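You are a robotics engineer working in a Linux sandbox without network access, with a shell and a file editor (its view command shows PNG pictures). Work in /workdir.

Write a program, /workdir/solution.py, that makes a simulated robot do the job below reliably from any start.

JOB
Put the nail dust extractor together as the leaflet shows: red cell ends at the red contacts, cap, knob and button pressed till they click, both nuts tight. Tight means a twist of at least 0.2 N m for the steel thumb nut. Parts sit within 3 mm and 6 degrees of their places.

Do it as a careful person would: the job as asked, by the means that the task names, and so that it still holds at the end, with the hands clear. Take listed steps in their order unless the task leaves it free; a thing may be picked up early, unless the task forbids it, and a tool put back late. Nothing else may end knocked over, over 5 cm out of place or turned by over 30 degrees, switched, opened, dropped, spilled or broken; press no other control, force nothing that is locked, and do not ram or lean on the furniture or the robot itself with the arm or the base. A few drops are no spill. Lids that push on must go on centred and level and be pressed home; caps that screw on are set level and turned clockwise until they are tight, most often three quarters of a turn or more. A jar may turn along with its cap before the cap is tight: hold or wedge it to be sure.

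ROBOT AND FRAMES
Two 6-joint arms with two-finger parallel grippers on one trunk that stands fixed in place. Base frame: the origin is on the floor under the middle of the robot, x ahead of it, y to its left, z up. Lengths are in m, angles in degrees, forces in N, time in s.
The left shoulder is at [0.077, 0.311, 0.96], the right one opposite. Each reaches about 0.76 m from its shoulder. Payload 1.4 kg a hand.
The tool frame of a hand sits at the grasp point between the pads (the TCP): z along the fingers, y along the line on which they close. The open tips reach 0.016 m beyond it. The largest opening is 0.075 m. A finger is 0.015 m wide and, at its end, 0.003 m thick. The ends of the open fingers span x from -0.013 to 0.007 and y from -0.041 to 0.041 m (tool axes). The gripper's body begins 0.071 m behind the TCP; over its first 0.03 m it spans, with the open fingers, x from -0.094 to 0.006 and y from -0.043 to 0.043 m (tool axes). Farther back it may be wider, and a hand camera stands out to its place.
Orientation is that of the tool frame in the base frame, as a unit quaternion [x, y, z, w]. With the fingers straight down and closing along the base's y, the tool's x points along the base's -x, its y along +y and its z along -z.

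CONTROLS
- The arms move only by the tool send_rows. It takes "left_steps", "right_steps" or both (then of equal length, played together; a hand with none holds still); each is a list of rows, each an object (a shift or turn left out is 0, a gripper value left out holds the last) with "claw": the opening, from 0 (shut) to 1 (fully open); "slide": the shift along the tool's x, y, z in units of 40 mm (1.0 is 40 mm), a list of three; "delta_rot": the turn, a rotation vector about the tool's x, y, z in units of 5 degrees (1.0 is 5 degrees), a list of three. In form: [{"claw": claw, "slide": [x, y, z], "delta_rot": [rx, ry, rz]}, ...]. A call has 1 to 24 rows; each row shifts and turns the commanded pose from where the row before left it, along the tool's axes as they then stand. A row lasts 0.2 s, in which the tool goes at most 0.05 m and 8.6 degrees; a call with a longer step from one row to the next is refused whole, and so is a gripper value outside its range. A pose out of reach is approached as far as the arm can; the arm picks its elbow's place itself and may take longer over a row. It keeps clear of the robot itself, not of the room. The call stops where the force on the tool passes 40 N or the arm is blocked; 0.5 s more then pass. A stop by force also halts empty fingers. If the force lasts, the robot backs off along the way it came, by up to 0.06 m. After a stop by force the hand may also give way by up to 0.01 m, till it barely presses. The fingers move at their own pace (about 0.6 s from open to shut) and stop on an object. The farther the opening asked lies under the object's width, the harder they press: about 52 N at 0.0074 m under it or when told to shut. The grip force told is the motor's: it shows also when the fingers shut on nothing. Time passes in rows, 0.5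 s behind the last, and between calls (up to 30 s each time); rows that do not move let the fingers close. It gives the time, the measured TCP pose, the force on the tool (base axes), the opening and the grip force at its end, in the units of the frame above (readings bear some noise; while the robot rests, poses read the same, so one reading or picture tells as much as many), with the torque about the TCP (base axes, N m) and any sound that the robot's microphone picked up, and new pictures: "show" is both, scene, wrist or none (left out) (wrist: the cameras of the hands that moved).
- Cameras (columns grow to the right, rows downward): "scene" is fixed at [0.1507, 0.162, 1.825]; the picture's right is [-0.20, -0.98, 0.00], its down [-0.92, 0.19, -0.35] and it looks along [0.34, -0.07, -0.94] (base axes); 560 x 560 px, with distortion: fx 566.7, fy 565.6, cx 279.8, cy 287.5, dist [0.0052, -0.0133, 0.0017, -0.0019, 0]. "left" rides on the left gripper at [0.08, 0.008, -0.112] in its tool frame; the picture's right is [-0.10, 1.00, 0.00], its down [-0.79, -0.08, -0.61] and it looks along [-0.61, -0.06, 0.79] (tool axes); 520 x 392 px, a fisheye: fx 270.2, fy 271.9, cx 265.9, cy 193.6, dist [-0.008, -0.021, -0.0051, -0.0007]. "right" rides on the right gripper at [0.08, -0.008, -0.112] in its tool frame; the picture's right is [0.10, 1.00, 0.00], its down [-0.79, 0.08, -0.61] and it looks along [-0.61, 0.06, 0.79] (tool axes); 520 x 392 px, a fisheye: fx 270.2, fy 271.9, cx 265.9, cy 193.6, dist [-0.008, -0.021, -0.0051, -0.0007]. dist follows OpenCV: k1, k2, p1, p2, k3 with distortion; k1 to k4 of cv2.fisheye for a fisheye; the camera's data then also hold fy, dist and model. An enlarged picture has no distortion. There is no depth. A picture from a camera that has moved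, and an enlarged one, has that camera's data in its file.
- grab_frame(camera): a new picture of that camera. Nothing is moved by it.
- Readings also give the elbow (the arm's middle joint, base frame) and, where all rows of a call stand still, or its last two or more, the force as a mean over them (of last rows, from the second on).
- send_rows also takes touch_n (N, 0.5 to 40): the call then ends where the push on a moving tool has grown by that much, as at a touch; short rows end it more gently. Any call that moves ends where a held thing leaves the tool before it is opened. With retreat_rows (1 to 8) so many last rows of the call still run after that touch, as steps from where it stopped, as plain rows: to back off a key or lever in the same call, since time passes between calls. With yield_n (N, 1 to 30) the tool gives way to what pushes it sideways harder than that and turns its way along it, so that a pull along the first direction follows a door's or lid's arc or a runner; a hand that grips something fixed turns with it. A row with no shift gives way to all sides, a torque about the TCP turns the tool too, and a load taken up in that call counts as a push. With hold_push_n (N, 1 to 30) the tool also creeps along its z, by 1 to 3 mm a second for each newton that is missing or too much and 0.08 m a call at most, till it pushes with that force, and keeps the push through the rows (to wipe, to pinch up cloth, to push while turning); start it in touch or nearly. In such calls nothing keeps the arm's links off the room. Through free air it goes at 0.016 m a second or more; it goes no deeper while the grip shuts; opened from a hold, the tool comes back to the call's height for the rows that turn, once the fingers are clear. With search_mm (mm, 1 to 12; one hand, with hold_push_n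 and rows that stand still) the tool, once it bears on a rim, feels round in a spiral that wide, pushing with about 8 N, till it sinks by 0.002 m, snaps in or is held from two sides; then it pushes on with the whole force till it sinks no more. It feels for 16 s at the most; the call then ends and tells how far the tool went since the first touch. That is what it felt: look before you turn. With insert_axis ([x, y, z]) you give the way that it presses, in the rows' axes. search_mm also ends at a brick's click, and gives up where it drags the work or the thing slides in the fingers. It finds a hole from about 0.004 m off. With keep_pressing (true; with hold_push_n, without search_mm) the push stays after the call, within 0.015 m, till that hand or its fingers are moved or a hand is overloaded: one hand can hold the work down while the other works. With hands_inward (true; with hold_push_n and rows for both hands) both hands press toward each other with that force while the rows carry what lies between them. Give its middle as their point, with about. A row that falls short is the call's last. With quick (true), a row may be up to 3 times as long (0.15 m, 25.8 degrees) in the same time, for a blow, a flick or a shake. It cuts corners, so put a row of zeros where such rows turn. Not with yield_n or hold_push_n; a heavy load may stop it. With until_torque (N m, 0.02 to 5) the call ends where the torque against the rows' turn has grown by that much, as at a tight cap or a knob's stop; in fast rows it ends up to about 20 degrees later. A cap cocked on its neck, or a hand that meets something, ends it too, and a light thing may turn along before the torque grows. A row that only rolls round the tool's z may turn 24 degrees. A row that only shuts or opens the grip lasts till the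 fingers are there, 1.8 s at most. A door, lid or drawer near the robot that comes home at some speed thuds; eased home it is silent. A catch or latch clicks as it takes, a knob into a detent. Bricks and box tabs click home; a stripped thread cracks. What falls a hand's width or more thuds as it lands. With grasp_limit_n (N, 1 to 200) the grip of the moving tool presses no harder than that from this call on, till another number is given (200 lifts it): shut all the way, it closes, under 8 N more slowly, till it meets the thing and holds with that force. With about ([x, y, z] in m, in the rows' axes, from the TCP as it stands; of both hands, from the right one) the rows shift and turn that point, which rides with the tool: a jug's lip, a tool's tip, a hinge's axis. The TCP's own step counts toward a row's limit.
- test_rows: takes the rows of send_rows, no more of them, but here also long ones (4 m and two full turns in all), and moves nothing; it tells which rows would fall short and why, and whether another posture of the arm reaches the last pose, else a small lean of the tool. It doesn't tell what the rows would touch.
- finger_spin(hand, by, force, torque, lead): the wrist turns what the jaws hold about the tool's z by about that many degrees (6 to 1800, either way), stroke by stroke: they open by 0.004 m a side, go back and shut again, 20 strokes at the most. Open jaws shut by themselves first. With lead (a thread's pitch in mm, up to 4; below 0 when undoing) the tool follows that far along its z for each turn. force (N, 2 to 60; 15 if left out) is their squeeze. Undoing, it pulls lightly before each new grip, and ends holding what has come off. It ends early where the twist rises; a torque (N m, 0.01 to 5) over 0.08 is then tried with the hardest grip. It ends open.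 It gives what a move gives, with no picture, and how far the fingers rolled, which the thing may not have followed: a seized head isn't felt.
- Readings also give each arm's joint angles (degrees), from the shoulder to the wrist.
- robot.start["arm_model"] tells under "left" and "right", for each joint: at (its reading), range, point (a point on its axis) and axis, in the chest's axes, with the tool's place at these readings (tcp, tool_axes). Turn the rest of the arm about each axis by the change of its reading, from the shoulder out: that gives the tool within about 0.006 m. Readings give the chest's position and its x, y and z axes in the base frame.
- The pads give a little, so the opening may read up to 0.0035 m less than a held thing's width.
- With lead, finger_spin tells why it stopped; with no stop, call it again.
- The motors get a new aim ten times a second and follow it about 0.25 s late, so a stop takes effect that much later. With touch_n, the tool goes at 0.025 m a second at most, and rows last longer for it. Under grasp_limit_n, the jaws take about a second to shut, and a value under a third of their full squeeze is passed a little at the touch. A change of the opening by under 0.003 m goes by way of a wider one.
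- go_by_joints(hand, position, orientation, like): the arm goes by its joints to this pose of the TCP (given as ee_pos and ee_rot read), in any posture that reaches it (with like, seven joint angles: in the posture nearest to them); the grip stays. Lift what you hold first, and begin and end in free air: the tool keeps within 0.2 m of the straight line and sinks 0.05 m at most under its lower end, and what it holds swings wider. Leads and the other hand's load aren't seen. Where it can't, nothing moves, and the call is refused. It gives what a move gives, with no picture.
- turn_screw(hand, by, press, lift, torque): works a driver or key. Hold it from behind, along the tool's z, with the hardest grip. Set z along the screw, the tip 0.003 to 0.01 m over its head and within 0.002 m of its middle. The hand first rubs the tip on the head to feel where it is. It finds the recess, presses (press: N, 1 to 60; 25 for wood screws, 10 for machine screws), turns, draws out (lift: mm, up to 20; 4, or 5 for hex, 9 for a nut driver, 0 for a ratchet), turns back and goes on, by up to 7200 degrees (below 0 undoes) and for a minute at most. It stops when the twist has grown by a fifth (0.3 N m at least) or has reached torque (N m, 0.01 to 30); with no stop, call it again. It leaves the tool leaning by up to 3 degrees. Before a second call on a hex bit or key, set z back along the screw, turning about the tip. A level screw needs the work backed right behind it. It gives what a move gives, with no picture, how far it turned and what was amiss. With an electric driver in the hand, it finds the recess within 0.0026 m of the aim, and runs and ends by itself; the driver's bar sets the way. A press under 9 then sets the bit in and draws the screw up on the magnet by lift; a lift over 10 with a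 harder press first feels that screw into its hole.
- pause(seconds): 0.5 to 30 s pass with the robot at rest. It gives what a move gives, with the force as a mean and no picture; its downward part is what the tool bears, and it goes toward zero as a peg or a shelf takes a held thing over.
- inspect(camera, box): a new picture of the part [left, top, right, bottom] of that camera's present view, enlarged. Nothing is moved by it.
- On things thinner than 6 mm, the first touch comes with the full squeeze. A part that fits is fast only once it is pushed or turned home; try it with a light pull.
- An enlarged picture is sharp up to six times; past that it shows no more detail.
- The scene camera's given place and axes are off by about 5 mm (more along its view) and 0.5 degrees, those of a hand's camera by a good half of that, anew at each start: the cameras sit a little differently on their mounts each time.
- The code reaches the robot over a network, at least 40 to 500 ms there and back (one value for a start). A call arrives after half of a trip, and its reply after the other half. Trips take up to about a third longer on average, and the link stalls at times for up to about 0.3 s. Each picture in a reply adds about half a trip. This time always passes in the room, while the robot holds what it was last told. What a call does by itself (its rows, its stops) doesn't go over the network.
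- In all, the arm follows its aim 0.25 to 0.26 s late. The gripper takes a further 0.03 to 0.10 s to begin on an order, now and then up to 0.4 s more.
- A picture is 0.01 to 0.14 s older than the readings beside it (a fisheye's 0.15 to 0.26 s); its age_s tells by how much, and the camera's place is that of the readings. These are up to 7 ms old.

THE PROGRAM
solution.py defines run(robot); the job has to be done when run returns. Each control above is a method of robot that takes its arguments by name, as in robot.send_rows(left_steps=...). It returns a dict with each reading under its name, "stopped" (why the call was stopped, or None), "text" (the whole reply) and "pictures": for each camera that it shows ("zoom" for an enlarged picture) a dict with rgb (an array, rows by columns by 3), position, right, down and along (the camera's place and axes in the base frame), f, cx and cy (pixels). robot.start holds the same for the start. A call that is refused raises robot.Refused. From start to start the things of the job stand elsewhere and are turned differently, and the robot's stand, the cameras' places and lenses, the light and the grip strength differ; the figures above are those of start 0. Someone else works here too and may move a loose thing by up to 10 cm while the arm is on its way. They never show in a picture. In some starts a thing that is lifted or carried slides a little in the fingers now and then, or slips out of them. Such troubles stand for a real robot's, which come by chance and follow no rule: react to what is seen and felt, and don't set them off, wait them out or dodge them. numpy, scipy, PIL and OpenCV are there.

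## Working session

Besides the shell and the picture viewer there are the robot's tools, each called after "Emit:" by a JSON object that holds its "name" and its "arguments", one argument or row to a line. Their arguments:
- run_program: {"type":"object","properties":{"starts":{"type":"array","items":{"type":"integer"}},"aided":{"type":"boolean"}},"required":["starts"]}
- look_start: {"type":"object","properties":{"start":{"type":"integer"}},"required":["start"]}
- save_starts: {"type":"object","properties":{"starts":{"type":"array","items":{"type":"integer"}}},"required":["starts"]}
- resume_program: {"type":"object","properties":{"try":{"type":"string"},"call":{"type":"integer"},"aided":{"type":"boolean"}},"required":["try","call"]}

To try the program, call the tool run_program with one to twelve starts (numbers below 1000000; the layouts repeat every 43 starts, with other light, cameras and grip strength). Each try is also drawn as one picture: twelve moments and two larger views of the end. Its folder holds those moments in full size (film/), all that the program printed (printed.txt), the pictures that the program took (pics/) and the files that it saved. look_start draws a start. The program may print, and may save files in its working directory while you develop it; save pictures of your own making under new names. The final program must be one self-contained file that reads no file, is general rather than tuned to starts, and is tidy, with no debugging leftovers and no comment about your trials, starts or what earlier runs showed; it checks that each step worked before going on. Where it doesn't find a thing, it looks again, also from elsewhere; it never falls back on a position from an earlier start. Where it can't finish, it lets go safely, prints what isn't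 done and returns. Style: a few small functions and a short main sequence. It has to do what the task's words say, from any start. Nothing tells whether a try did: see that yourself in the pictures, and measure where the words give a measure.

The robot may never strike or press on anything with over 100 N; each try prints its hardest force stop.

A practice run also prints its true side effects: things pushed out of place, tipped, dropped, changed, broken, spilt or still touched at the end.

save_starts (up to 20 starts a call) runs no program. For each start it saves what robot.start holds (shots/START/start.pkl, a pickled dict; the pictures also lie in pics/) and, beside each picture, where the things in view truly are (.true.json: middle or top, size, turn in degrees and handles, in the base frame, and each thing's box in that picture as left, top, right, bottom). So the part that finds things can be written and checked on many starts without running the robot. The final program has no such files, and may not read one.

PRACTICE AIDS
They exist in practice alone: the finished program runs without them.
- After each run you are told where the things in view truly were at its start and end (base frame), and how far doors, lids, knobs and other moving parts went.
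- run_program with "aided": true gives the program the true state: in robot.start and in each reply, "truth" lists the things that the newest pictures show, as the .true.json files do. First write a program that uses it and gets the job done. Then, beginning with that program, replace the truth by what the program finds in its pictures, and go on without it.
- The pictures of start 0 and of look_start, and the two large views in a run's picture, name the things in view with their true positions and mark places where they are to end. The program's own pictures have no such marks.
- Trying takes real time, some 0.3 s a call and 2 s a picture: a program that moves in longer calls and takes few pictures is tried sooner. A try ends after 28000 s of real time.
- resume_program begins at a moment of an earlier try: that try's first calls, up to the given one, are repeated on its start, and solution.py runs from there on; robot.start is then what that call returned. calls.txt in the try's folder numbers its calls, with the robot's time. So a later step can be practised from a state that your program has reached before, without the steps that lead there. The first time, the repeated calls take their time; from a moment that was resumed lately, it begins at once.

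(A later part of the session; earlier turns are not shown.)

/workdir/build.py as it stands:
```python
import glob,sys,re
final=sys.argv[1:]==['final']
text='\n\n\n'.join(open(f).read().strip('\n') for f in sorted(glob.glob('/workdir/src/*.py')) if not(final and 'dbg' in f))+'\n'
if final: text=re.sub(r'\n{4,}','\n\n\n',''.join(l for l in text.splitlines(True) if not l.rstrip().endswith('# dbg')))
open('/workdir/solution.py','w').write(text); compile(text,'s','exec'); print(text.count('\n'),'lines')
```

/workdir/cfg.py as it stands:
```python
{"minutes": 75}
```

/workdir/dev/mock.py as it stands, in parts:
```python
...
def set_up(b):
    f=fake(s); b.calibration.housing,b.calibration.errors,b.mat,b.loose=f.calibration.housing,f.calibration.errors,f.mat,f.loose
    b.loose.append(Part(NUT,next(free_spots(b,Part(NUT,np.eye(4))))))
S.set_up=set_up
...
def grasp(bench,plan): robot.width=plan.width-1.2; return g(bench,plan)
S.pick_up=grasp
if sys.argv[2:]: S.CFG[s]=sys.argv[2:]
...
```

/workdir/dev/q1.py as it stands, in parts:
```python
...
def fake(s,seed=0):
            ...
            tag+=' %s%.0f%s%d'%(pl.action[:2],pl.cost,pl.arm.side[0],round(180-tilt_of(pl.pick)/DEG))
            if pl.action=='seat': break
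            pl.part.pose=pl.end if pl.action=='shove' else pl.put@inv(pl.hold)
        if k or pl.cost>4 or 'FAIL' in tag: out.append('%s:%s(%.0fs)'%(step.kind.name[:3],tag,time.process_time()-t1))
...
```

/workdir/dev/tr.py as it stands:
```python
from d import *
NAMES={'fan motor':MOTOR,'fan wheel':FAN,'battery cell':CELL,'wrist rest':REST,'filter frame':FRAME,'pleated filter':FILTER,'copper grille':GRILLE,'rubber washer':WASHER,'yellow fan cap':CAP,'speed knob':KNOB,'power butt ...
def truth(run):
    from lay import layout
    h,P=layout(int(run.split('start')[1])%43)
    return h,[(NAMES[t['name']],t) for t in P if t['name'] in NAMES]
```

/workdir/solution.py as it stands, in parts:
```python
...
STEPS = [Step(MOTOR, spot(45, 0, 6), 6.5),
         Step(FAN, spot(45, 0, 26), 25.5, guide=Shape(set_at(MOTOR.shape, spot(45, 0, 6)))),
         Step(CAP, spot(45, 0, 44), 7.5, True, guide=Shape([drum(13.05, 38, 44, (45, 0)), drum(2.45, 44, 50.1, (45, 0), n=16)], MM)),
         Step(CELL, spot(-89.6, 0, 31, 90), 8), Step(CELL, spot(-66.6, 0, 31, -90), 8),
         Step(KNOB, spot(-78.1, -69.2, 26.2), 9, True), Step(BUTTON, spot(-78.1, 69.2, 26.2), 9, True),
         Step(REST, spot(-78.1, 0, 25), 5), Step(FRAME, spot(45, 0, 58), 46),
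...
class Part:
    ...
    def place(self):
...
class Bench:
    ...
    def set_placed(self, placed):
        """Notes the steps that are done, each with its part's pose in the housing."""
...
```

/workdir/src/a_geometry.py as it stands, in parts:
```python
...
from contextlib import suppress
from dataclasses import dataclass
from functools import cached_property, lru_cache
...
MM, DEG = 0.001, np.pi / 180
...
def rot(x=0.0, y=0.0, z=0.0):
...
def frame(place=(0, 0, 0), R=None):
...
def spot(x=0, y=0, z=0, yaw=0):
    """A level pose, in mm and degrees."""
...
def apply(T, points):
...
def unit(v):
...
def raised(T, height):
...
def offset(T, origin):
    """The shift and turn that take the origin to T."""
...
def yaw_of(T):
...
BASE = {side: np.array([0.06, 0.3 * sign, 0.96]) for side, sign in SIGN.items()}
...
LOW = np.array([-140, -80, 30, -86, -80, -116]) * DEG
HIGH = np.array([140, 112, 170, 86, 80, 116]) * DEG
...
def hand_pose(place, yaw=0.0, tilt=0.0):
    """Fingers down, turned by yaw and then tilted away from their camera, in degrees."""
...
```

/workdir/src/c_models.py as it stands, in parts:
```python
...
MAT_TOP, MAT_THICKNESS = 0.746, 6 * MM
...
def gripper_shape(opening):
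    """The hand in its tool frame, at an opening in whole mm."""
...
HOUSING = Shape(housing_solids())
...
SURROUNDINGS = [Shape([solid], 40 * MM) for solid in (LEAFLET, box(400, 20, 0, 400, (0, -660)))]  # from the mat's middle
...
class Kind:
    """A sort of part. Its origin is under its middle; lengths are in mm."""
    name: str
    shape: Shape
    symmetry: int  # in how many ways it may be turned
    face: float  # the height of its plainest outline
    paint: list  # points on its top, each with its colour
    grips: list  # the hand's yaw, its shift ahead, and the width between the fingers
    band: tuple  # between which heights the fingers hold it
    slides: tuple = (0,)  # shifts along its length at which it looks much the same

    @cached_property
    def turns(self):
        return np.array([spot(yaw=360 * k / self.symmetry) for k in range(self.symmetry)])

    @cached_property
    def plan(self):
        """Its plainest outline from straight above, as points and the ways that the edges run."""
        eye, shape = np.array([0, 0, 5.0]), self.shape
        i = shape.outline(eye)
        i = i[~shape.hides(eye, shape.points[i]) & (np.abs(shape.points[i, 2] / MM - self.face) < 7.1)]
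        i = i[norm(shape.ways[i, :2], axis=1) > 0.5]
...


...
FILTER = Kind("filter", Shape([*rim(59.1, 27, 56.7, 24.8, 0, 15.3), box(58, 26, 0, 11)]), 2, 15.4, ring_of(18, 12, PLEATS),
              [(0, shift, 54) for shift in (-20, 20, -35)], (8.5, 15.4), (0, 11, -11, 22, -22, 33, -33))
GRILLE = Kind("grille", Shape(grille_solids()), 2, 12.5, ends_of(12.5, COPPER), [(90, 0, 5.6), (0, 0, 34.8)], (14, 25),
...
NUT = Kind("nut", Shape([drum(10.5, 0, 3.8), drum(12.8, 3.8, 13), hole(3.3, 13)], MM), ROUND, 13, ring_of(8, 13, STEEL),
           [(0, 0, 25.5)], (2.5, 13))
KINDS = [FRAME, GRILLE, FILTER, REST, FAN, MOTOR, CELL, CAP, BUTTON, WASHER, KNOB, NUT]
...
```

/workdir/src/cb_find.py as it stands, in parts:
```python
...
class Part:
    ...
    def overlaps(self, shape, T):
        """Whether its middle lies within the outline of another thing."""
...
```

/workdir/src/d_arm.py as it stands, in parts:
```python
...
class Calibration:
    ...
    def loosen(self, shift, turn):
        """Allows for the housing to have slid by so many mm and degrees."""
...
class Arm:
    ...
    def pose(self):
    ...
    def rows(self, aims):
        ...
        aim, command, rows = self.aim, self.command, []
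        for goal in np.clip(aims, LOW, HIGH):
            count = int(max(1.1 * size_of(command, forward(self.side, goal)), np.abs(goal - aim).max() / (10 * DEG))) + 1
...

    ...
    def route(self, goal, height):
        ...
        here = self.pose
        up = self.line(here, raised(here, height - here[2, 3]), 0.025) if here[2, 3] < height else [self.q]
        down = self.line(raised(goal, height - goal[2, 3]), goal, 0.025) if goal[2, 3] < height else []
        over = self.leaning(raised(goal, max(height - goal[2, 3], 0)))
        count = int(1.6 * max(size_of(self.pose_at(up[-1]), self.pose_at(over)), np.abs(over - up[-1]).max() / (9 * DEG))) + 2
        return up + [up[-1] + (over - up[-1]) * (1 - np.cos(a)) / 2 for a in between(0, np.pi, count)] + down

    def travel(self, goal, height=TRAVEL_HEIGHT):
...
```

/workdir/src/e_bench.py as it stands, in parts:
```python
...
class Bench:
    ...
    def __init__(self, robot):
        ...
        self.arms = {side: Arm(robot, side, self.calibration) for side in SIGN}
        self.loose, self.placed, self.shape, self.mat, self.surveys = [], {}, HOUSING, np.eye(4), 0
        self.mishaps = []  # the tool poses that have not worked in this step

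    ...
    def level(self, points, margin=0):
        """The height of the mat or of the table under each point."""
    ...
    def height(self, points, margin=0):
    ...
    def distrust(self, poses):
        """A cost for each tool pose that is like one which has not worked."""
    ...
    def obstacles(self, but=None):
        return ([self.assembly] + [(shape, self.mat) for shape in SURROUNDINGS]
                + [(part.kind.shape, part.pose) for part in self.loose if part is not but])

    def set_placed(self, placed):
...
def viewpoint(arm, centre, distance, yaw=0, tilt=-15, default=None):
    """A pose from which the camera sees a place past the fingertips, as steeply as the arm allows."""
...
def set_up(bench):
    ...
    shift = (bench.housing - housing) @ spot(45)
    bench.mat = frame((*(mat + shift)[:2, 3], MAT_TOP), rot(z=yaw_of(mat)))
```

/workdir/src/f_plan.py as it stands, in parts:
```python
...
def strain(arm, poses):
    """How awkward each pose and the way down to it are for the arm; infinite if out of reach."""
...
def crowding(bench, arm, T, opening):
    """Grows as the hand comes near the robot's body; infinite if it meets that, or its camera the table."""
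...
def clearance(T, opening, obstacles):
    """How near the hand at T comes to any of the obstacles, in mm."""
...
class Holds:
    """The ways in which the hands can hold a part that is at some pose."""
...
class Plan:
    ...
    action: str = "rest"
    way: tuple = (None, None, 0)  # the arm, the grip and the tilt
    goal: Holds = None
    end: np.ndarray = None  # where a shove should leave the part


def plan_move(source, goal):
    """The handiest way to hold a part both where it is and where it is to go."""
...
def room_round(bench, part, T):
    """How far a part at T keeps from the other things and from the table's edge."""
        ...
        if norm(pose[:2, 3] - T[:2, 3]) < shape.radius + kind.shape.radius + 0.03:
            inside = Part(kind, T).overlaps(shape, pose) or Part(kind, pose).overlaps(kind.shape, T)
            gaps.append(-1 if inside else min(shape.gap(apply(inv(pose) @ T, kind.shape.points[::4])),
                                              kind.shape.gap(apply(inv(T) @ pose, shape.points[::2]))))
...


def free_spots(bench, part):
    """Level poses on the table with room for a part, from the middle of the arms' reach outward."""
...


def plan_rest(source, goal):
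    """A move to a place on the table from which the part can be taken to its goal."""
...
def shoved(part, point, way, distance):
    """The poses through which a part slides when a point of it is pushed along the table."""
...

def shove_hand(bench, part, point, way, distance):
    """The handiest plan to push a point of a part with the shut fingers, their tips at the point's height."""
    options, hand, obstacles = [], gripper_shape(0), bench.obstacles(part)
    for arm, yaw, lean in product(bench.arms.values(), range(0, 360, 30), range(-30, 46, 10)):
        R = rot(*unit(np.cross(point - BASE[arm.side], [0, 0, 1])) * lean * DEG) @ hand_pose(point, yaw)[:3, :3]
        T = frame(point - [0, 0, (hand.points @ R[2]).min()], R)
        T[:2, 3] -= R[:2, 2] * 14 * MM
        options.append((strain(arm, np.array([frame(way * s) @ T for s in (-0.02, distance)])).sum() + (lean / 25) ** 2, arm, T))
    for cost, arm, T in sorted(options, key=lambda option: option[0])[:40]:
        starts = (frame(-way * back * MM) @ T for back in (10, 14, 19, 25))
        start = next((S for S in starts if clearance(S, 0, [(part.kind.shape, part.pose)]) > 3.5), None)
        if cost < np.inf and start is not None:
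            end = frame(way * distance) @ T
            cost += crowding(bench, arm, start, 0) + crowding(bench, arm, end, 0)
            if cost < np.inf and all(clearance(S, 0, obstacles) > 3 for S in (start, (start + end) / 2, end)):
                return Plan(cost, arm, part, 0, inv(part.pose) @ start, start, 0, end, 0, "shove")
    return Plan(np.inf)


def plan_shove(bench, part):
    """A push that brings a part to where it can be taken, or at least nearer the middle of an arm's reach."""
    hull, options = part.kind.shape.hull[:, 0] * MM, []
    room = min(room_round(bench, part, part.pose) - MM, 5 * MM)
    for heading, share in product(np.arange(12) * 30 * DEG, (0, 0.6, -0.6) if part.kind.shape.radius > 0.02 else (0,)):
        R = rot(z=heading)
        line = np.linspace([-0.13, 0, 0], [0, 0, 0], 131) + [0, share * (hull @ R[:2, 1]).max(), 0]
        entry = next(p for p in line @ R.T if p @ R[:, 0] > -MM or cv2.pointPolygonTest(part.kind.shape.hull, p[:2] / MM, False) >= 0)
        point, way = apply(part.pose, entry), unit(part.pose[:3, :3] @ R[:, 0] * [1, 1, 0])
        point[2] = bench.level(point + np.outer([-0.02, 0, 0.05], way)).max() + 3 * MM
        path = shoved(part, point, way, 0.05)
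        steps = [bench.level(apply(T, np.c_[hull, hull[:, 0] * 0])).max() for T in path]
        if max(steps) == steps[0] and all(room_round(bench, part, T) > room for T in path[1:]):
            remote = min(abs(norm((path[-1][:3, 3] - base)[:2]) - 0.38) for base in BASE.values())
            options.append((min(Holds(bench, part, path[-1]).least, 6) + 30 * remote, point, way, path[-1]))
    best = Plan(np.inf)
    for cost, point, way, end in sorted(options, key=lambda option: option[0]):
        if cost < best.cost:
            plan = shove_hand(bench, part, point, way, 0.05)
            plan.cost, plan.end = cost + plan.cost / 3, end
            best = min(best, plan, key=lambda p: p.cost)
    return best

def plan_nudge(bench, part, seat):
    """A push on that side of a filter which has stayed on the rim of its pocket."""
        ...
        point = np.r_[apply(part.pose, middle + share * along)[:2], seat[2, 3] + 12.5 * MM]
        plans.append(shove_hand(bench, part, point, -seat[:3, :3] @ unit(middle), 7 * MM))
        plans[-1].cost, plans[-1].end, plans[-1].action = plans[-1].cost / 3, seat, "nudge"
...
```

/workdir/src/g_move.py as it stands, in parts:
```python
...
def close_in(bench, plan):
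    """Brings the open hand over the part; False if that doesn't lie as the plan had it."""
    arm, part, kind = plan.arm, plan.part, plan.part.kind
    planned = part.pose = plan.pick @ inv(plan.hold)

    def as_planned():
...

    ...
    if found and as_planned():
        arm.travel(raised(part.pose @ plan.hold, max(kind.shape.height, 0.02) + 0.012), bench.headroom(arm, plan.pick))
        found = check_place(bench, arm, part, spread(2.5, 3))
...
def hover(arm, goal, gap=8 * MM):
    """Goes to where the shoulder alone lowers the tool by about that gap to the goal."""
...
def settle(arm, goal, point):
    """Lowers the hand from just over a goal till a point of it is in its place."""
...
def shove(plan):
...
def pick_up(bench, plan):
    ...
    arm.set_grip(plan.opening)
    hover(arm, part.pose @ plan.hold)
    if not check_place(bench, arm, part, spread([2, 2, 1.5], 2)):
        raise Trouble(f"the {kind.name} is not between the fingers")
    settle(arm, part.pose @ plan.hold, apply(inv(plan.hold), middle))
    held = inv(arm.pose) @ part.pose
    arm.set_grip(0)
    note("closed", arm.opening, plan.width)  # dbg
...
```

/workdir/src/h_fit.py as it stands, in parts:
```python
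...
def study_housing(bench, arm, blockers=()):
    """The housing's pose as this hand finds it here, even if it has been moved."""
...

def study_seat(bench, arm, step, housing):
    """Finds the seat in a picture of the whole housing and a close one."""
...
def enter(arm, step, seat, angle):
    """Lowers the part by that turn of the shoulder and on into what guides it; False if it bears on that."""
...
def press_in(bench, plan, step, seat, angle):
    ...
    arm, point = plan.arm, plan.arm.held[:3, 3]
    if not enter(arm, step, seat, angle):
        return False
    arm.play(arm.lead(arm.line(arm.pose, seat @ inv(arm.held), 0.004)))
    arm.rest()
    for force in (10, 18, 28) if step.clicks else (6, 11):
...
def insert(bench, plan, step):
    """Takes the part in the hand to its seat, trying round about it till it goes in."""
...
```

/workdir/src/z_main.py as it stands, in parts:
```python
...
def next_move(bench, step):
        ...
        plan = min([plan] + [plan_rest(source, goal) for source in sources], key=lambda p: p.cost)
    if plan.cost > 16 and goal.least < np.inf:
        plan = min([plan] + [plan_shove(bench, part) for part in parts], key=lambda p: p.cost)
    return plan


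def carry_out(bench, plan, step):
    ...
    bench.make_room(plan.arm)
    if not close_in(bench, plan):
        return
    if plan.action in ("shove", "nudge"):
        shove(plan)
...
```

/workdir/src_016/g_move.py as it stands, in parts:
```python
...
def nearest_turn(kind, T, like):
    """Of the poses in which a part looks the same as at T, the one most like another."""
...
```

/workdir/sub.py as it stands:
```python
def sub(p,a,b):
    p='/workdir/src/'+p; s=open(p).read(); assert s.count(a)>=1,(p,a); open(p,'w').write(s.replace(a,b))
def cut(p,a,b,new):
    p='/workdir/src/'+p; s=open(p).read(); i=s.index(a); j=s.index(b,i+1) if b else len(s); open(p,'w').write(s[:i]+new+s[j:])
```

```bash
cd /workdir; cat > /tmp/e3.py <<'E'
import sys,re; sys.path.insert(0,'/workdir')
from sub import sub,cut
sub('c_models.py','for shift in (-20, 20, -35)]','for shift in (-20, 20, -35, -47)]')
sub('c_models.py','''    symmetry: int  # in how many ways it may be turned
    face: float  # the height of its plainest outline
    paint: list  # points on its top, each with its colour
    grips: list  # the hand's yaw, its shift ahead, and the width between the fingers
    band: tuple  # between which heights the fingers hold it
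''','''    symmetry: int = 1  # in how many ways it may be turned
    face: float = 0  # the height of its plainest outline
    paint: list = ()  # points on its top, each with its colour
    grips: list = ()  # the hand's yaw, its shift ahead, and the width between the fingers
    band: tuple = ()  # between which heights the fingers hold it
''')
sub('e_bench.py','''        return ([self.assembly] + [(shape, self.mat) for shape in SURROUNDINGS]
                + [(part.kind.shape, part.pose) for part in self.loose if part is not but])
''','''        things = [self.assembly] * (but is None or but.kind.shape is not self.shape)
        things += [(part.kind.shape, part.pose) for part in self.loose if part is not but]
        return things + [(shape, self.mat) for shape in SURROUNDINGS]
''')
sub('e_bench.py','''        self.loose, self.placed, self.shape, self.mat, self.surveys = [], {}, HOUSING, np.eye(4), 0
''','''        self.loose, self.placed, self.shape, self.surveys = [], {}, HOUSING, 0
        self.mat = self.home = np.eye(4)  # home: where the housing stood at first
''')
sub('e_bench.py','''    bench.mat = frame((*(mat + shift)[:2, 3], MAT_TOP), rot(z=yaw_of(mat)))''','''    bench.mat, bench.home = frame((*(mat + shift)[:2, 3], MAT_TOP), rot(z=yaw_of(mat))), bench.housing''')
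sub('f_plan.py','''    end: np.ndarray = None  # where a shove should leave the part
''','''    end: np.ndarray = None  # where a shove should leave the part
    grasp: np.ndarray = None  # the tool's pose on the part before the fingers have turned it straight
''')
sub('f_plan.py','''    way: tuple = (None, None, 0)  # the arm, the grip and the tilt
''','''    way: tuple = None  # the arm, the grip and the tilt
''')
sub('f_plan.py','''def free_spots(''','''def skew_holds(bench, part):
    """The holds that turn an oblong part a little on the table as the fingers close."""
    kind = part.kind
    pivots = {tuple((turn @ spot(yaw=yaw) @ spot(shift))[:3, 3].round(3)) for turn in kind.turns for yaw, shift, _ in kind.grips}
    for pivot, yaw in product(sorted(pivots) if kind.symmetry < 3 else [], (17, -17)):
        T = part.pose @ frame(pivot) @ spot(yaw=yaw) @ inv(frame(pivot))
        if room_round(bench, part, T) > 2 * MM:
            holds = Holds(bench, part, T)
            holds.obstacles, holds.room = holds.obstacles + [(kind.shape, part.pose)], ((30, 2.5),)
            yield holds


def free_spots(''')
cut('f_plan.py','def shove_hand','def plan_nudge','''def shove_hand(bench, part, point, way, distance):
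    """The handiest plan to push a point of a part with the shut fingers, their tips at the point's height."""
    options, hand, obstacles = [], gripper_shape(0), bench.obstacles(part)
    for arm, yaw, lean in product(bench.arms.values(), range(0, 360, 30), range(-30, 46, 10)):
        R = rot(*unit(np.cross(point - BASE[arm.side], [0, 0, 1])) * lean * DEG) @ hand_pose(point, yaw)[:3, :3]
        T = frame(point - [0, 0, (hand.points @ R[2]).min()], R)
        T[:2, 3] -= R[:2, 2] * 14 * MM
        poses = np.array([frame(way * s) @ T for s in (-0.02, distance)])
        options.append(((strain(arm, poses) + bench.distrust(poses)).sum() + (lean / 25) ** 2, arm, T))
    for cost, arm, T in sorted(options, key=lambda option: option[0])[:40]:
        starts = (frame(-way * back * MM) @ T for back in range(10, 36, 3))
        start = next((S for S in starts if clearance(S, 0, [(part.kind.shape, part.pose)]) > 4), None)
        if cost < np.inf and start is not None:
            end = frame(way * (distance + 6 * MM)) @ start
            cost += crowding(bench, arm, start, 0) + crowding(bench, arm, end, 0) + norm((start - T)[:3, 3]) / 0.008
            if cost < np.inf and all(clearance(S, 0, obstacles) > 3 for S in (start, (start + end) / 2, end)):
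                return Plan(cost, arm, part, 0, inv(part.pose) @ start, start, 0, end, 0, "shove")
    return Plan(np.inf)


def plan_push(bench, part, worth, headings, distance, height, room):
    """Of the pushes along the table that keep so much room round a part, the one that is worth the most."""
    hull, options = part.kind.shape.hull[:, 0] * MM, []
    for heading, share in product(headings, (0, 0.7, -0.7) if part.kind.shape.radius > 0.02 else (0,)):
        R = rot(z=heading * DEG)
        line = np.linspace([-0.13, 0, 0], [0, 0, 0], 131) + [0, share * (hull @ R[:2, 1]).max(), 0]
        entry = next(p for p in line @ R.T if p @ R[:, 0] > -MM or cv2.pointPolygonTest(part.kind.shape.hull, p[:2] / MM, False) >= 0)
        point, way = apply(part.pose, entry), unit(part.pose[:3, :3] @ R[:, 0] * [1, 1, 0])
        point[2] = bench.level(point + np.outer([-0.02, 0, distance], way)).max() + height
        path = shoved(part, point, way, distance)
        steps = [bench.level(apply(T, np.c_[hull, hull[:, 0] * 0])).max() for T in path]
        if max(steps) == steps[0] and all(room_round(bench, part, T) > room for T in path[1:]):
            options.append((worth(path[-1]), point, way, path[-1]))
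    best = Plan(np.inf)
    for cost, point, way, end in sorted(options, key=lambda option: option[0]):
        if cost < best.cost:
            plan = shove_hand(bench, part, point, way, distance)
            plan.cost, plan.end = cost + plan.cost / 3, end
            best = min(best, plan, key=lambda p: p.cost)
    return best


def plan_shove(bench, part):
    """A push that brings a part to where it can be taken, or at least nearer the middle of an arm's reach."""
    def remoteness(T):
        return min(abs(norm((T[:3, 3] - base)[:2]) - 0.38) for base in BASE.values())

    def worth(T):
        return min(Holds(bench, part, T).least, 6 if remoteness(T) < remoteness(part.pose) else np.inf) + 30 * remoteness(T)

    return plan_push(bench, part, worth, range(0, 360, 30), 0.045, 3 * MM, min(room_round(bench, part, part.pose) - MM, 5 * MM))


def plan_shift(bench, step, parts):
    """A small push to the housing, where that keeps a seat or a part out of reach."""
    def worth(T):
        change = offset(T, bench.home)
        if norm(change[:3]) > 0.04 or norm(change[3:]) > 22 * DEG:
            return np.inf
        trial = copy(bench)
        trial.calibration = copy(bench.calibration)
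        trial.calibration.housing = T
        return (8 + Holds(trial, parts[0], raised(T @ step.seat, step.drop * MM), seated=True).least
                + min(Holds(trial, part, part.pose).least for part in parts))

    housing = Part(Kind("housing", bench.shape), bench.housing)
    return min((plan_push(bench, housing, worth, range(0, 360, 90), 0.036, 0.018, room) for room in (3 * MM, -0.02)),
               key=lambda plan: plan.cost if plan.cost == np.inf else 0)


''')
sub('f_plan.py','unit(middle), 7 * MM))','unit(middle), 10 * MM))')
sub('a_geometry.py','from dataclasses','from copy import copy\nfrom dataclasses')
sub('z_main.py','''    if plan.cost > 16 and goal.least < np.inf:
        plan = min([plan] + [plan_shove(bench, part) for part in parts], key=lambda p: p.cost)
    return plan
''','''    if plan.cost > 12 and goal.least < np.inf:
        sources = [source for part in parts for source in skew_holds(bench, part)]
        plan = min([plan] + [plan_move(source, goal) for source in sources], key=lambda p: p.cost)
        if plan.cost > 12:
            plan = min([plan] + [plan_rest(source, goal) for source in sources], key=lambda p: p.cost)
    if plan.cost > 16 and goal.least < np.inf:
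        plan = min([plan] + [plan_shove(bench, part) for part in parts], key=lambda p: p.cost)
    return plan if plan.cost < 25 else min(plan, plan_shift(bench, step, parts), key=lambda p: p.cost)
''')
sub('z_main.py','''    if not close_in(bench, plan):
        return
''','''    if plan.part.kind not in KINDS:
        return shift_housing(bench, plan)
    if not close_in(bench, plan):
        return
''')
sub('g_move.py','''    planned = part.pose = plan.pick @ inv(plan.hold)
''','''    planned = part.pose = nearest_turn(kind, part.pose, plan.pick @ inv(plan.hold))
    plan.grasp = inv(planned) @ plan.pick
''')
sub('g_move.py','arm.travel(raised(part.pose @ plan.hold, max','arm.travel(raised(part.pose @ plan.grasp, max')
sub('g_move.py','hover(arm, part.pose @ plan.hold)','hover(arm, part.pose @ plan.grasp)')
sub('g_move.py','''    settle(arm, part.pose @ plan.hold, apply(inv(plan.hold), middle))
    held = inv(arm.pose) @ part.pose
''','''    settle(arm, part.pose @ plan.grasp, apply(inv(plan.hold), middle))
    held = inv(arm.pose) @ part.pose @ plan.grasp @ inv(plan.hold)
''')
sub('h_fit.py','''def study_seat(''','''def shift_housing(bench, plan):
    arm = plan.arm
    arm.travel(raised(plan.pick, 0.1))
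    plan.part.pose = study_housing(bench, arm)
    try:
        shove(plan)
    finally:
        bench.calibration.housing = plan.part.pose
        bench.calibration.loosen(15, 8)
    arm.travel(viewpoint(arm, plan.end[:3, 3], 0.3, default=raised(arm.pose, 0.08)))
    study_housing(bench, arm)


def study_seat(''')
s=open('/workdir/dev/q1.py').read()
s=s.replace("    rng=","    b.home=b.housing\n    rng=").replace("            pl.part.pose=pl.end","            if pl.part.kind not in KINDS: b.calibration.housing=pl.end; tag+='H'+str((offset(pl.end,b.home)*U)[[0,1,5]].round())\n            pl.part.pose=pl.end").replace("            if pl.action=='seat': break","            if pl.action!='shove' and norm(offset(nearest_turn(step.kind,pl.part.pose,pl.pick@inv(pl.hold)),pl.pick@inv(pl.hold))[3:])>.1: tag+='K'\n            if pl.action=='seat': break")
open('/workdir/dev/q1.py','w').write(s)
s=open('/workdir/dev/mock.py').read()
s=s.replace("    b.loose.append(Part(NUT","    b.home=b.housing; b.loose.append(Part(NUT")
open('/workdir/dev/mock.py','w').write(s)
E
python /tmp/e3.py; python build.py; cd dev; (timeout 560 python q1.py 5 12 0 8 > /tmp/qa.txt 2>&1 &) ; timeout 560 python q1.py 17 3 18 19; sleep 5; cat /tmp/qa.txt
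```

```text
1998 lines
17 52s cel: FAIL(3s) | cel: FAIL(4s) | wri: FAIL(2s) | fil: se6r40(17s)
3 64s mot: se6l40(0s) | cel: re8r20 se2r5(38s) | nut: se5r40(3s)
18 61s cel: se6r25(3s) | fil: se4l30(0s)
19 52s 
5 48s gri: re6r15 se3r35(6s) | was: FAIL(16s)
12 45s cel: re5r0 se2l25(13s) | cel: se7l35(13s) | fil: re5r25 se2l30(2s) | fil: se8l45K(1s) | gri: re6r35 se3l35(4s) | nut: se5l40(2s)
0 34s fil: se5r45(0s) | fil: sh8l40 se4l35(5s) | gri: se8r45(14s) | nut: se4l35(4s) | nut: se5r40(2s)
8 36s fil: se5l35K(4s)
```

```bash
cd /workdir/dev; cat > q5.py <<'E'
from q1 import *
import solution as S
def go(s,upto):
    b=fake(s)
    for step in STEPS[:upto]:
        b.loose.remove(max([p for p in b.loose if p.kind is step.kind],key=lambda p:-p.place[0])); b.set_placed({**b.placed,step:step.seat})
    step=STEPS[upto]; parts=[p for p in b.loose if p.kind is step.kind]
    pp=S.plan_push; sh=S.shove_hand
    def push(bench,part,worth,*a):
        def w(T): c=worth(T); print('  worth',(offset(T,b.home)*U)[[0,1,5]],c); return c
        print('room',a[-1]); return pp(bench,part,w,*a)
    def hand(bench,part,point,way,d): p=sh(bench,part,point,way,d); print('  hand',point,way,p.cost); return p
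    S.plan_push,S.shove_hand=push,hand
    print(s,plan_shift(b,step,parts).cost); S.plan_push,S.shove_hand=pp,sh
go(17,3); go(5,13)
E
python q5.py
```

```text
room 0.003
room -0.02
17 inf
room 0.003
room -0.02
5 inf
```

```bash
cd /workdir; python - <<'E'
from sub import sub
sub('f_plan.py','''            inside = Part(kind, T).overlaps(shape, pose) or Part(kind, pose).overlaps(kind.shape, T)
''','''            inside = Part(kind, T).overlaps(shape, pose) or pose is not bench.mat and Part(kind, pose).overlaps(kind.shape, T)
''')
E
python build.py; cd dev; python q5.py
```

```text
1998 lines
room 0.003
  worth [-35.86   3.14   0.  ] inf
  worth [-28.97  13.23  -5.42] 10.315799722726341
  worth [-30.83  -8.     5.42] inf
  worth [ -3.14 -35.86   0.  ] inf
  worth [-13.62 -22.37  -8.42] 9.519488919530927
  worth [  9.53 -24.4    8.42] inf
  worth [35.86 -3.14  0.  ] inf
  worth [ 28.97 -13.23  -5.42] inf
  worth [30.83  8.    5.42] inf
  worth [13.62 22.37 -8.42] inf
  worth [-9.53 24.4   8.42] inf
  hand [0.61 0.1  0.76] [-0.09 -1.    0.  ] 3.079907226442695
  hand [ 0.63 -0.04  0.76] [-1.    0.09  0.  ] 5.098897213369842
room -0.02
  worth [-35.86   3.14   0.  ] inf
  worth [-28.97  13.23  -5.42] 10.315799722726341
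  worth [-30.83  -8.     5.42] inf
  worth [ -3.14 -35.86   0.  ] inf
  worth [-13.62 -22.37  -8.42] 9.519488919530927
  worth [  9.53 -24.4    8.42] inf
  worth [35.86 -3.14  0.  ] inf
  worth [ 28.97 -13.23  -5.42] inf
  worth [30.83  8.    5.42] inf
  worth [ 3.14 35.86  0.  ] inf
  worth [13.62 22.37 -8.42] inf
  worth [-9.53 24.4   8.42] inf
  hand [0.61 0.1  0.76] [-0.09 -1.    0.  ] 3.079907226442695
  hand [ 0.63 -0.04  0.76] [-1.    0.09  0.  ] 5.098897213369842
17 10.546124661678492
room 0.003
  worth [ 0. 36.  0.] inf
  worth [11.62 23.47 -8.42] inf
  worth [-11.62  23.47   8.42] inf
  worth [-36.   0.   0.] 10.91027572313067
  worth [-30.02  10.66  -5.42] inf
  worth [-30.02 -10.66   5.42] 10.016763079634874
  worth [-11.62 -23.47  -8.42] 9.626040772752075
  hand [0.59 0.1  0.76] [-0. -1.  0.] 5.037880068206114
  hand [0.63 0.08 0.76] [-1.  0.  0.] inf
  hand [0.63 0.02 0.76] [-1.  0.  0.] inf
room -0.02
  worth [ 30.02 -10.66  -5.42] inf
  worth [30.02 10.66  5.42] inf
  worth [ 0. 36.  0.] inf
  worth [11.62 23.47 -8.42] inf
  worth [-11.62  23.47   8.42] inf
  worth [-36.   0.   0.] 10.91027572313067
  worth [-30.02  10.66  -5.42] inf
  worth [-30.02 -10.66   5.42] 10.016763079634874
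  worth [-11.62 -23.47  -8.42] 9.626040772752075
  hand [0.59 0.1  0.76] [-0. -1.  0.] 5.037880068206114
  hand [0.63 0.08 0.76] [-1.  0.  0.] inf
  hand [0.63 0.02 0.76] [-1.  0.  0.] inf
5 11.30533412882078
```

```bash
cd /workdir; python - <<'E'
from sub import cut
cut('f_plan.py','    return min((plan_push(bench, housing','def plan_nudge','''    plan = plan_push(bench, housing, worth, range(0, 360, 90), 0.036, 0.018, 3 * MM)
    return plan if plan.cost < np.inf else plan_push(bench, housing, worth, range(0, 360, 90), 0.036, 0.018, -0.02)


''')
E
python build.py; head -12 runs/017_start13/calls.txt; tail -2 runs/017_start13/calls.txt; python - <<'E'
import re,collections
L=[l for l in open('/workdir/runs/017_start13/calls.txt')]
print(L[300][:300])
E
grep -E "=====|DONE" runs/017_start13/log.txt | tr '\n' ' '
```

```text
1998 lines
1 1.4 s go_by_joints
2 2.9 s go_by_joints
3 3.2 s inspect
4 5.8 s send_rows
5 8.6 s send_rows
6 8.9 s inspect
7 10.6 s send_rows
8 14.8 s send_rows
9 15.1 s inspect
10 18.9 s send_rows
11 19.2 s inspect
12 23.3 s send_rows
1180 2512.0 s send_rows
1181 2513.0 s go_by_joints
301 582.7 s send_rows

29|4 ===== motor 103|33 ===== fan 145|35 ===== cap 182|38 ===== cell 225|42 ===== cell 261|46 ===== knob 309|48 ===== button 361|50 ===== wrist rest 404|53 ===== frame 463|57 ===== filter 509|63 ===== filter 546|67 ===== grille 596|70 ===== washer 645|77 ===== washer 733|101 ===== nut 772|111 ===== tighten 883|117 ===== nut 1035|168 ===== tighten 1181|177 DONE 
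```

```bash
cd /workdir; grep -A14 "in fit_step" /tmp/mock_start13/log.txt | grep -E "File|^    [a-z]" | cut -c1-170 | head -20; grep -E "plan nut|plan strokes|twist| at " /tmp/mock_start13/log.txt | tail -12 | cut -c1-150; tail -30 /tmp/mock_start13/log.txt | grep -E "solution.py"
```

```text
551|100    at [-1.18  0.96  7.55  0.31  0.73  0.  ]
551|100    at [-1.18  0.96  7.55  0.31  0.73  0.  ]
553|100    at [-6.06  4.25 -3.25  1.28  2.17  0.  ]
554|101   twist 135 2 False [ -2.86   0.83 -10.3    0.49   1.16 -13.71] M [0, 0, 0] [0, 0, 0] F [0, 0, 0] 24.30
556|101    at [ -8.92   5.08 -13.55   2.02   3.17 -13.7 ]
557|101    at [ -8.92   5.08 -13.55   2.02   3.17 -13.7 ]
565|101    at [-1.88 -0.07  7.64  0.18  0.53  0.  ]
565|101    at [-1.88 -0.07  7.64  0.18  0.53  0.  ]
565|101    at [-1.88 -0.07  7.64  0.18  0.53  0.  ]
567|101    at [-6.83  3.27 -3.23  1.15  1.98  0.  ]
    twist(arm, arm.held[:3, 3], plan.goal.runs(plan.way)[0].span, 0.25)
  File "/workdir/solution.py", line 1843, in twist
567|102 ir/solution.py", line 1756, in start_thread
  File "/workdir/solution.py", line 1843, in twist
  File "/workdir/solution.py", line 866, in play
  File "/workdir/solution.py", line 850, in rows
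```

```bash
cd /workdir; python - <<'E'
import re,glob
for d in sorted(glob.glob('/workdir/runs/017_start*')):
    L=[m[2] for l in open(d+'/log.txt',errors='ignore') if (m:=re.match(r'(\d+)\|\d+ +(.*)',l))]
    L=[l for l in L if l.startswith(('at ','push','twist','====='))]
    for i,l in enumerate(L):
        if l.startswith('twist') and L[i-1].startswith('at') and L[i+1].startswith('at'):
            v=lambda t:[float(x) for x in t[t.index('[')+1:t.index(']')].split()][:3]
            if v(L[i+1])[2]<9: print(d[-7:],v(L[i-3]),v(L[i-1]),v(L[i+1]))
E
```

```text
_start1 [0.32, -0.55, 12.53] [0.12, -0.7, 12.45] [2.19, 0.52, 4.63]
_start1 [-0.16, 1.51, 6.0] [0.27, 1.04, 3.24] [0.93, -0.82, 3.53]
start11 [0.16, 0.48, 12.25] [-0.1, 0.48, 11.99] [-0.56, -0.77, 4.76]
start11 [-1.23, -0.07, 12.5] [-1.11, -0.16, 12.28] [0.08, -0.36, 3.91]
start13 [-0.15, 0.05, 12.06] [-0.34, -0.04, 12.3] [-0.7, -1.61, 4.1]
start13 [-0.5, 0.88, 11.36] [-0.4, 0.7, 11.45] [-1.33, -0.32, 8.82]
_start3 [2.63, 1.09, 11.69] [2.1, -0.41, 5.09] [1.36, -0.38, 3.7]
_start6 [-1.09, 0.1, 11.77] [-0.36, 1.11, 11.79] [-0.83, -0.56, 4.66]
_start7 [1.88, 0.39, 11.0] [2.27, 0.85, 5.19] [1.31, -0.21, 4.65]
_start7 [1.39, 1.08, 13.15] [1.31, 0.41, 8.54] [1.12, -0.3, 4.87]
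_start9 [-3.52, 3.05, 12.46] [-3.47, 3.32, 12.43] [0.93, 6.51, 7.71]
```

```bash
cd /workdir; python - <<'E'
from sub import sub
sub('h_fit.py','''    if not enter(arm, step, seat, angle):
        return False
    arm.push(arm.held[:3, 3], 5)
''','''    if enter(arm, step, seat, angle):
        arm.push(arm.held[:3, 3], 5)
''')
sub('d_arm.py','for goal in np.clip(aims, LOW, HIGH):','for goal in (np.clip(goal, LOW, HIGH) for goal in aims):')
sub('d_arm.py','0.025) if here[2, 3] < height else [self.q]','0.03) if here[2, 3] < height else [self.q]')
sub('d_arm.py','count = int(1.6 * max(size_of','count = int(1.4 * max(size_of')
E
python build.py; cd dev; (python mock.py 5 frame grille washer nut > /tmp/qa.txt 2>&1 &); python mock.py 12 filter nut; sleep 20; cat /tmp/qa.txt; grep -E "plan |lost" /tmp/mock_start5/log.txt /tmp/mock_start12/log.txt | cut -c1-110; cd ..; echo '{"minutes": 85}' > cfg.py
```

```text
1997 lines
Still running in the background as job /tmp/bash_jobs.1000/4ca8f9c7aa60 (pid 8928).
```

```bash
cat /tmp/qa.txt; tail -5 /tmp/mock_start12/log.txt | cut -c1-150; grep -E "plan |lost|TROUB|=====" /tmp/mock_start12/log.txt | cut -c1-110 | tail; ps aux | grep mock | head -3
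```

```text
1638|433 put down [-10.85   4.38 -15.33   1.09   2.41  -0.24]
1640|433 TEXT heard: snap
1640|433     follow [-0.    0.14  0.16 -0.15 -0.    0.  ] [ 0.   -5.38 -1.01  6.39  0.    0.  ] [0.   1.43 1.3  1.3  0.   0.  ] 138.53
1641|492 plan nut left rest cost 9.40 tilt 5.00 25.50 49.50 49.50 [-28.  42. 114.  21.   1.  -5.] [-28.  40. 107.  30.   1.  -5.]
1642|492 TEXT heard: snap
1099|234 TROUBLE the nut does not go in
1117|284 plan nut left shove cost 8.72 tilt 10.00 0 0 0 [-34.  49.  84.  39.   2.   1.] [-31.  57.  68.  46.  
1127|287 plan nut left seat cost 3.74 tilt 35.00 25.50 49.50 41.50 [-46.  57.  89.   1.   1.  -2.] [-14.  56. 
1271|290 TROUBLE the nut does not go in
1289|292 plan nut left seat cost 4.72 tilt 35.00 25.50 49.50 41.50 [-42.  55.  93.   2.  17.  21.] [-10.  52. 
1430|296 TROUBLE the nut does not go in
1448|367 plan nut left rest cost 9.45 tilt 10.00 25.50 49.50 49.50 [-39.  75.  52.  46.   3.   7.] [-28.  37. 
1481|430 plan nut left seat cost 8.29 tilt 30.00 25.50 49.50 41.50 [-27.  28. 140. -16.  -0.  -5.] [-10.  57. 
1623|433 TROUBLE the nut does not go in
1641|492 plan nut left rest cost 9.40 tilt 5.00 25.50 49.50 49.50 [-28.  42. 114.  21.   1.  -5.] [-28.  40. 1
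agent     8963  0.0  0.0   4320  2644 ?        S    06:17   0:00 grep mock
```

```bash
kill -- -$(cat /tmp/bash_jobs.1000/4ca8f9c7aa60/pid); pkill -f mock.py; cd /workdir/dev; sed -i 's/^S.pick_up=grasp/S.pick_up=grasp; st=S.start_thread; S.start_thread=lambda *a: st(*a) or True/' mock.py; (timeout 250 python mock.py 5 frame grille washer > /tmp/qa.txt 2>&1 &); timeout 250 python mock.py 12 filter nut; sleep 5; cat /tmp/qa.txt; grep -hE "plan |lost" /tmp/mock_start5/log.txt /tmp/mock_start12/log.txt | cut -c1-70; cd ..; echo '{"minutes": 85}' > cfg.py
```

```text
303|36 DONE
12 sim 540 s 304 calls, cpu 36
200|61 DONE
5 sim 344 s 201 calls, cpu 61
-1|1 plan frame left seat cost 1.27 tilt 25.00 13 37 29 [-10.  50.  86
34|20 plan grille right rest cost 5.67 tilt 15.00 5.60 29.60 29.60 [17
69|20 plan grille right seat cost 2.63 tilt 35.00 34.80 58.80 50.80 [ 
104|23 plan washer left seat cost 1.71 tilt 20.00 19 43 24 [-57.  51. 
146|59 plan washer left shove cost 11.31 tilt 30.00 0 0 0 [-17.  57.  
160|60 plan washer left seat cost 4.16 tilt 40.00 19 35 24 [-18.  73. 
-1|12 plan filter left seat cost 7.17 tilt 45.00 54 75 70 [ 28.  80.  
37|19 plan filter right rest cost 9.62 tilt 25.00 54 75 75 [ 1. 63. 58
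70|27 plan filter right seat cost 6.74 tilt 45.00 54 75 70 [-10.  27. 
107|29 plan nut left seat cost 3.04 tilt 30.00 25.50 49.50 41.50 [-39.
153|32 plan strokes left 1.68 90 tilt 45.00
204|34 plan nut left seat cost 4.79 tilt 40.00 25.50 49.50 41.50 [-53.
245|35 plan strokes left 4.01 30 tilt 40.00
```

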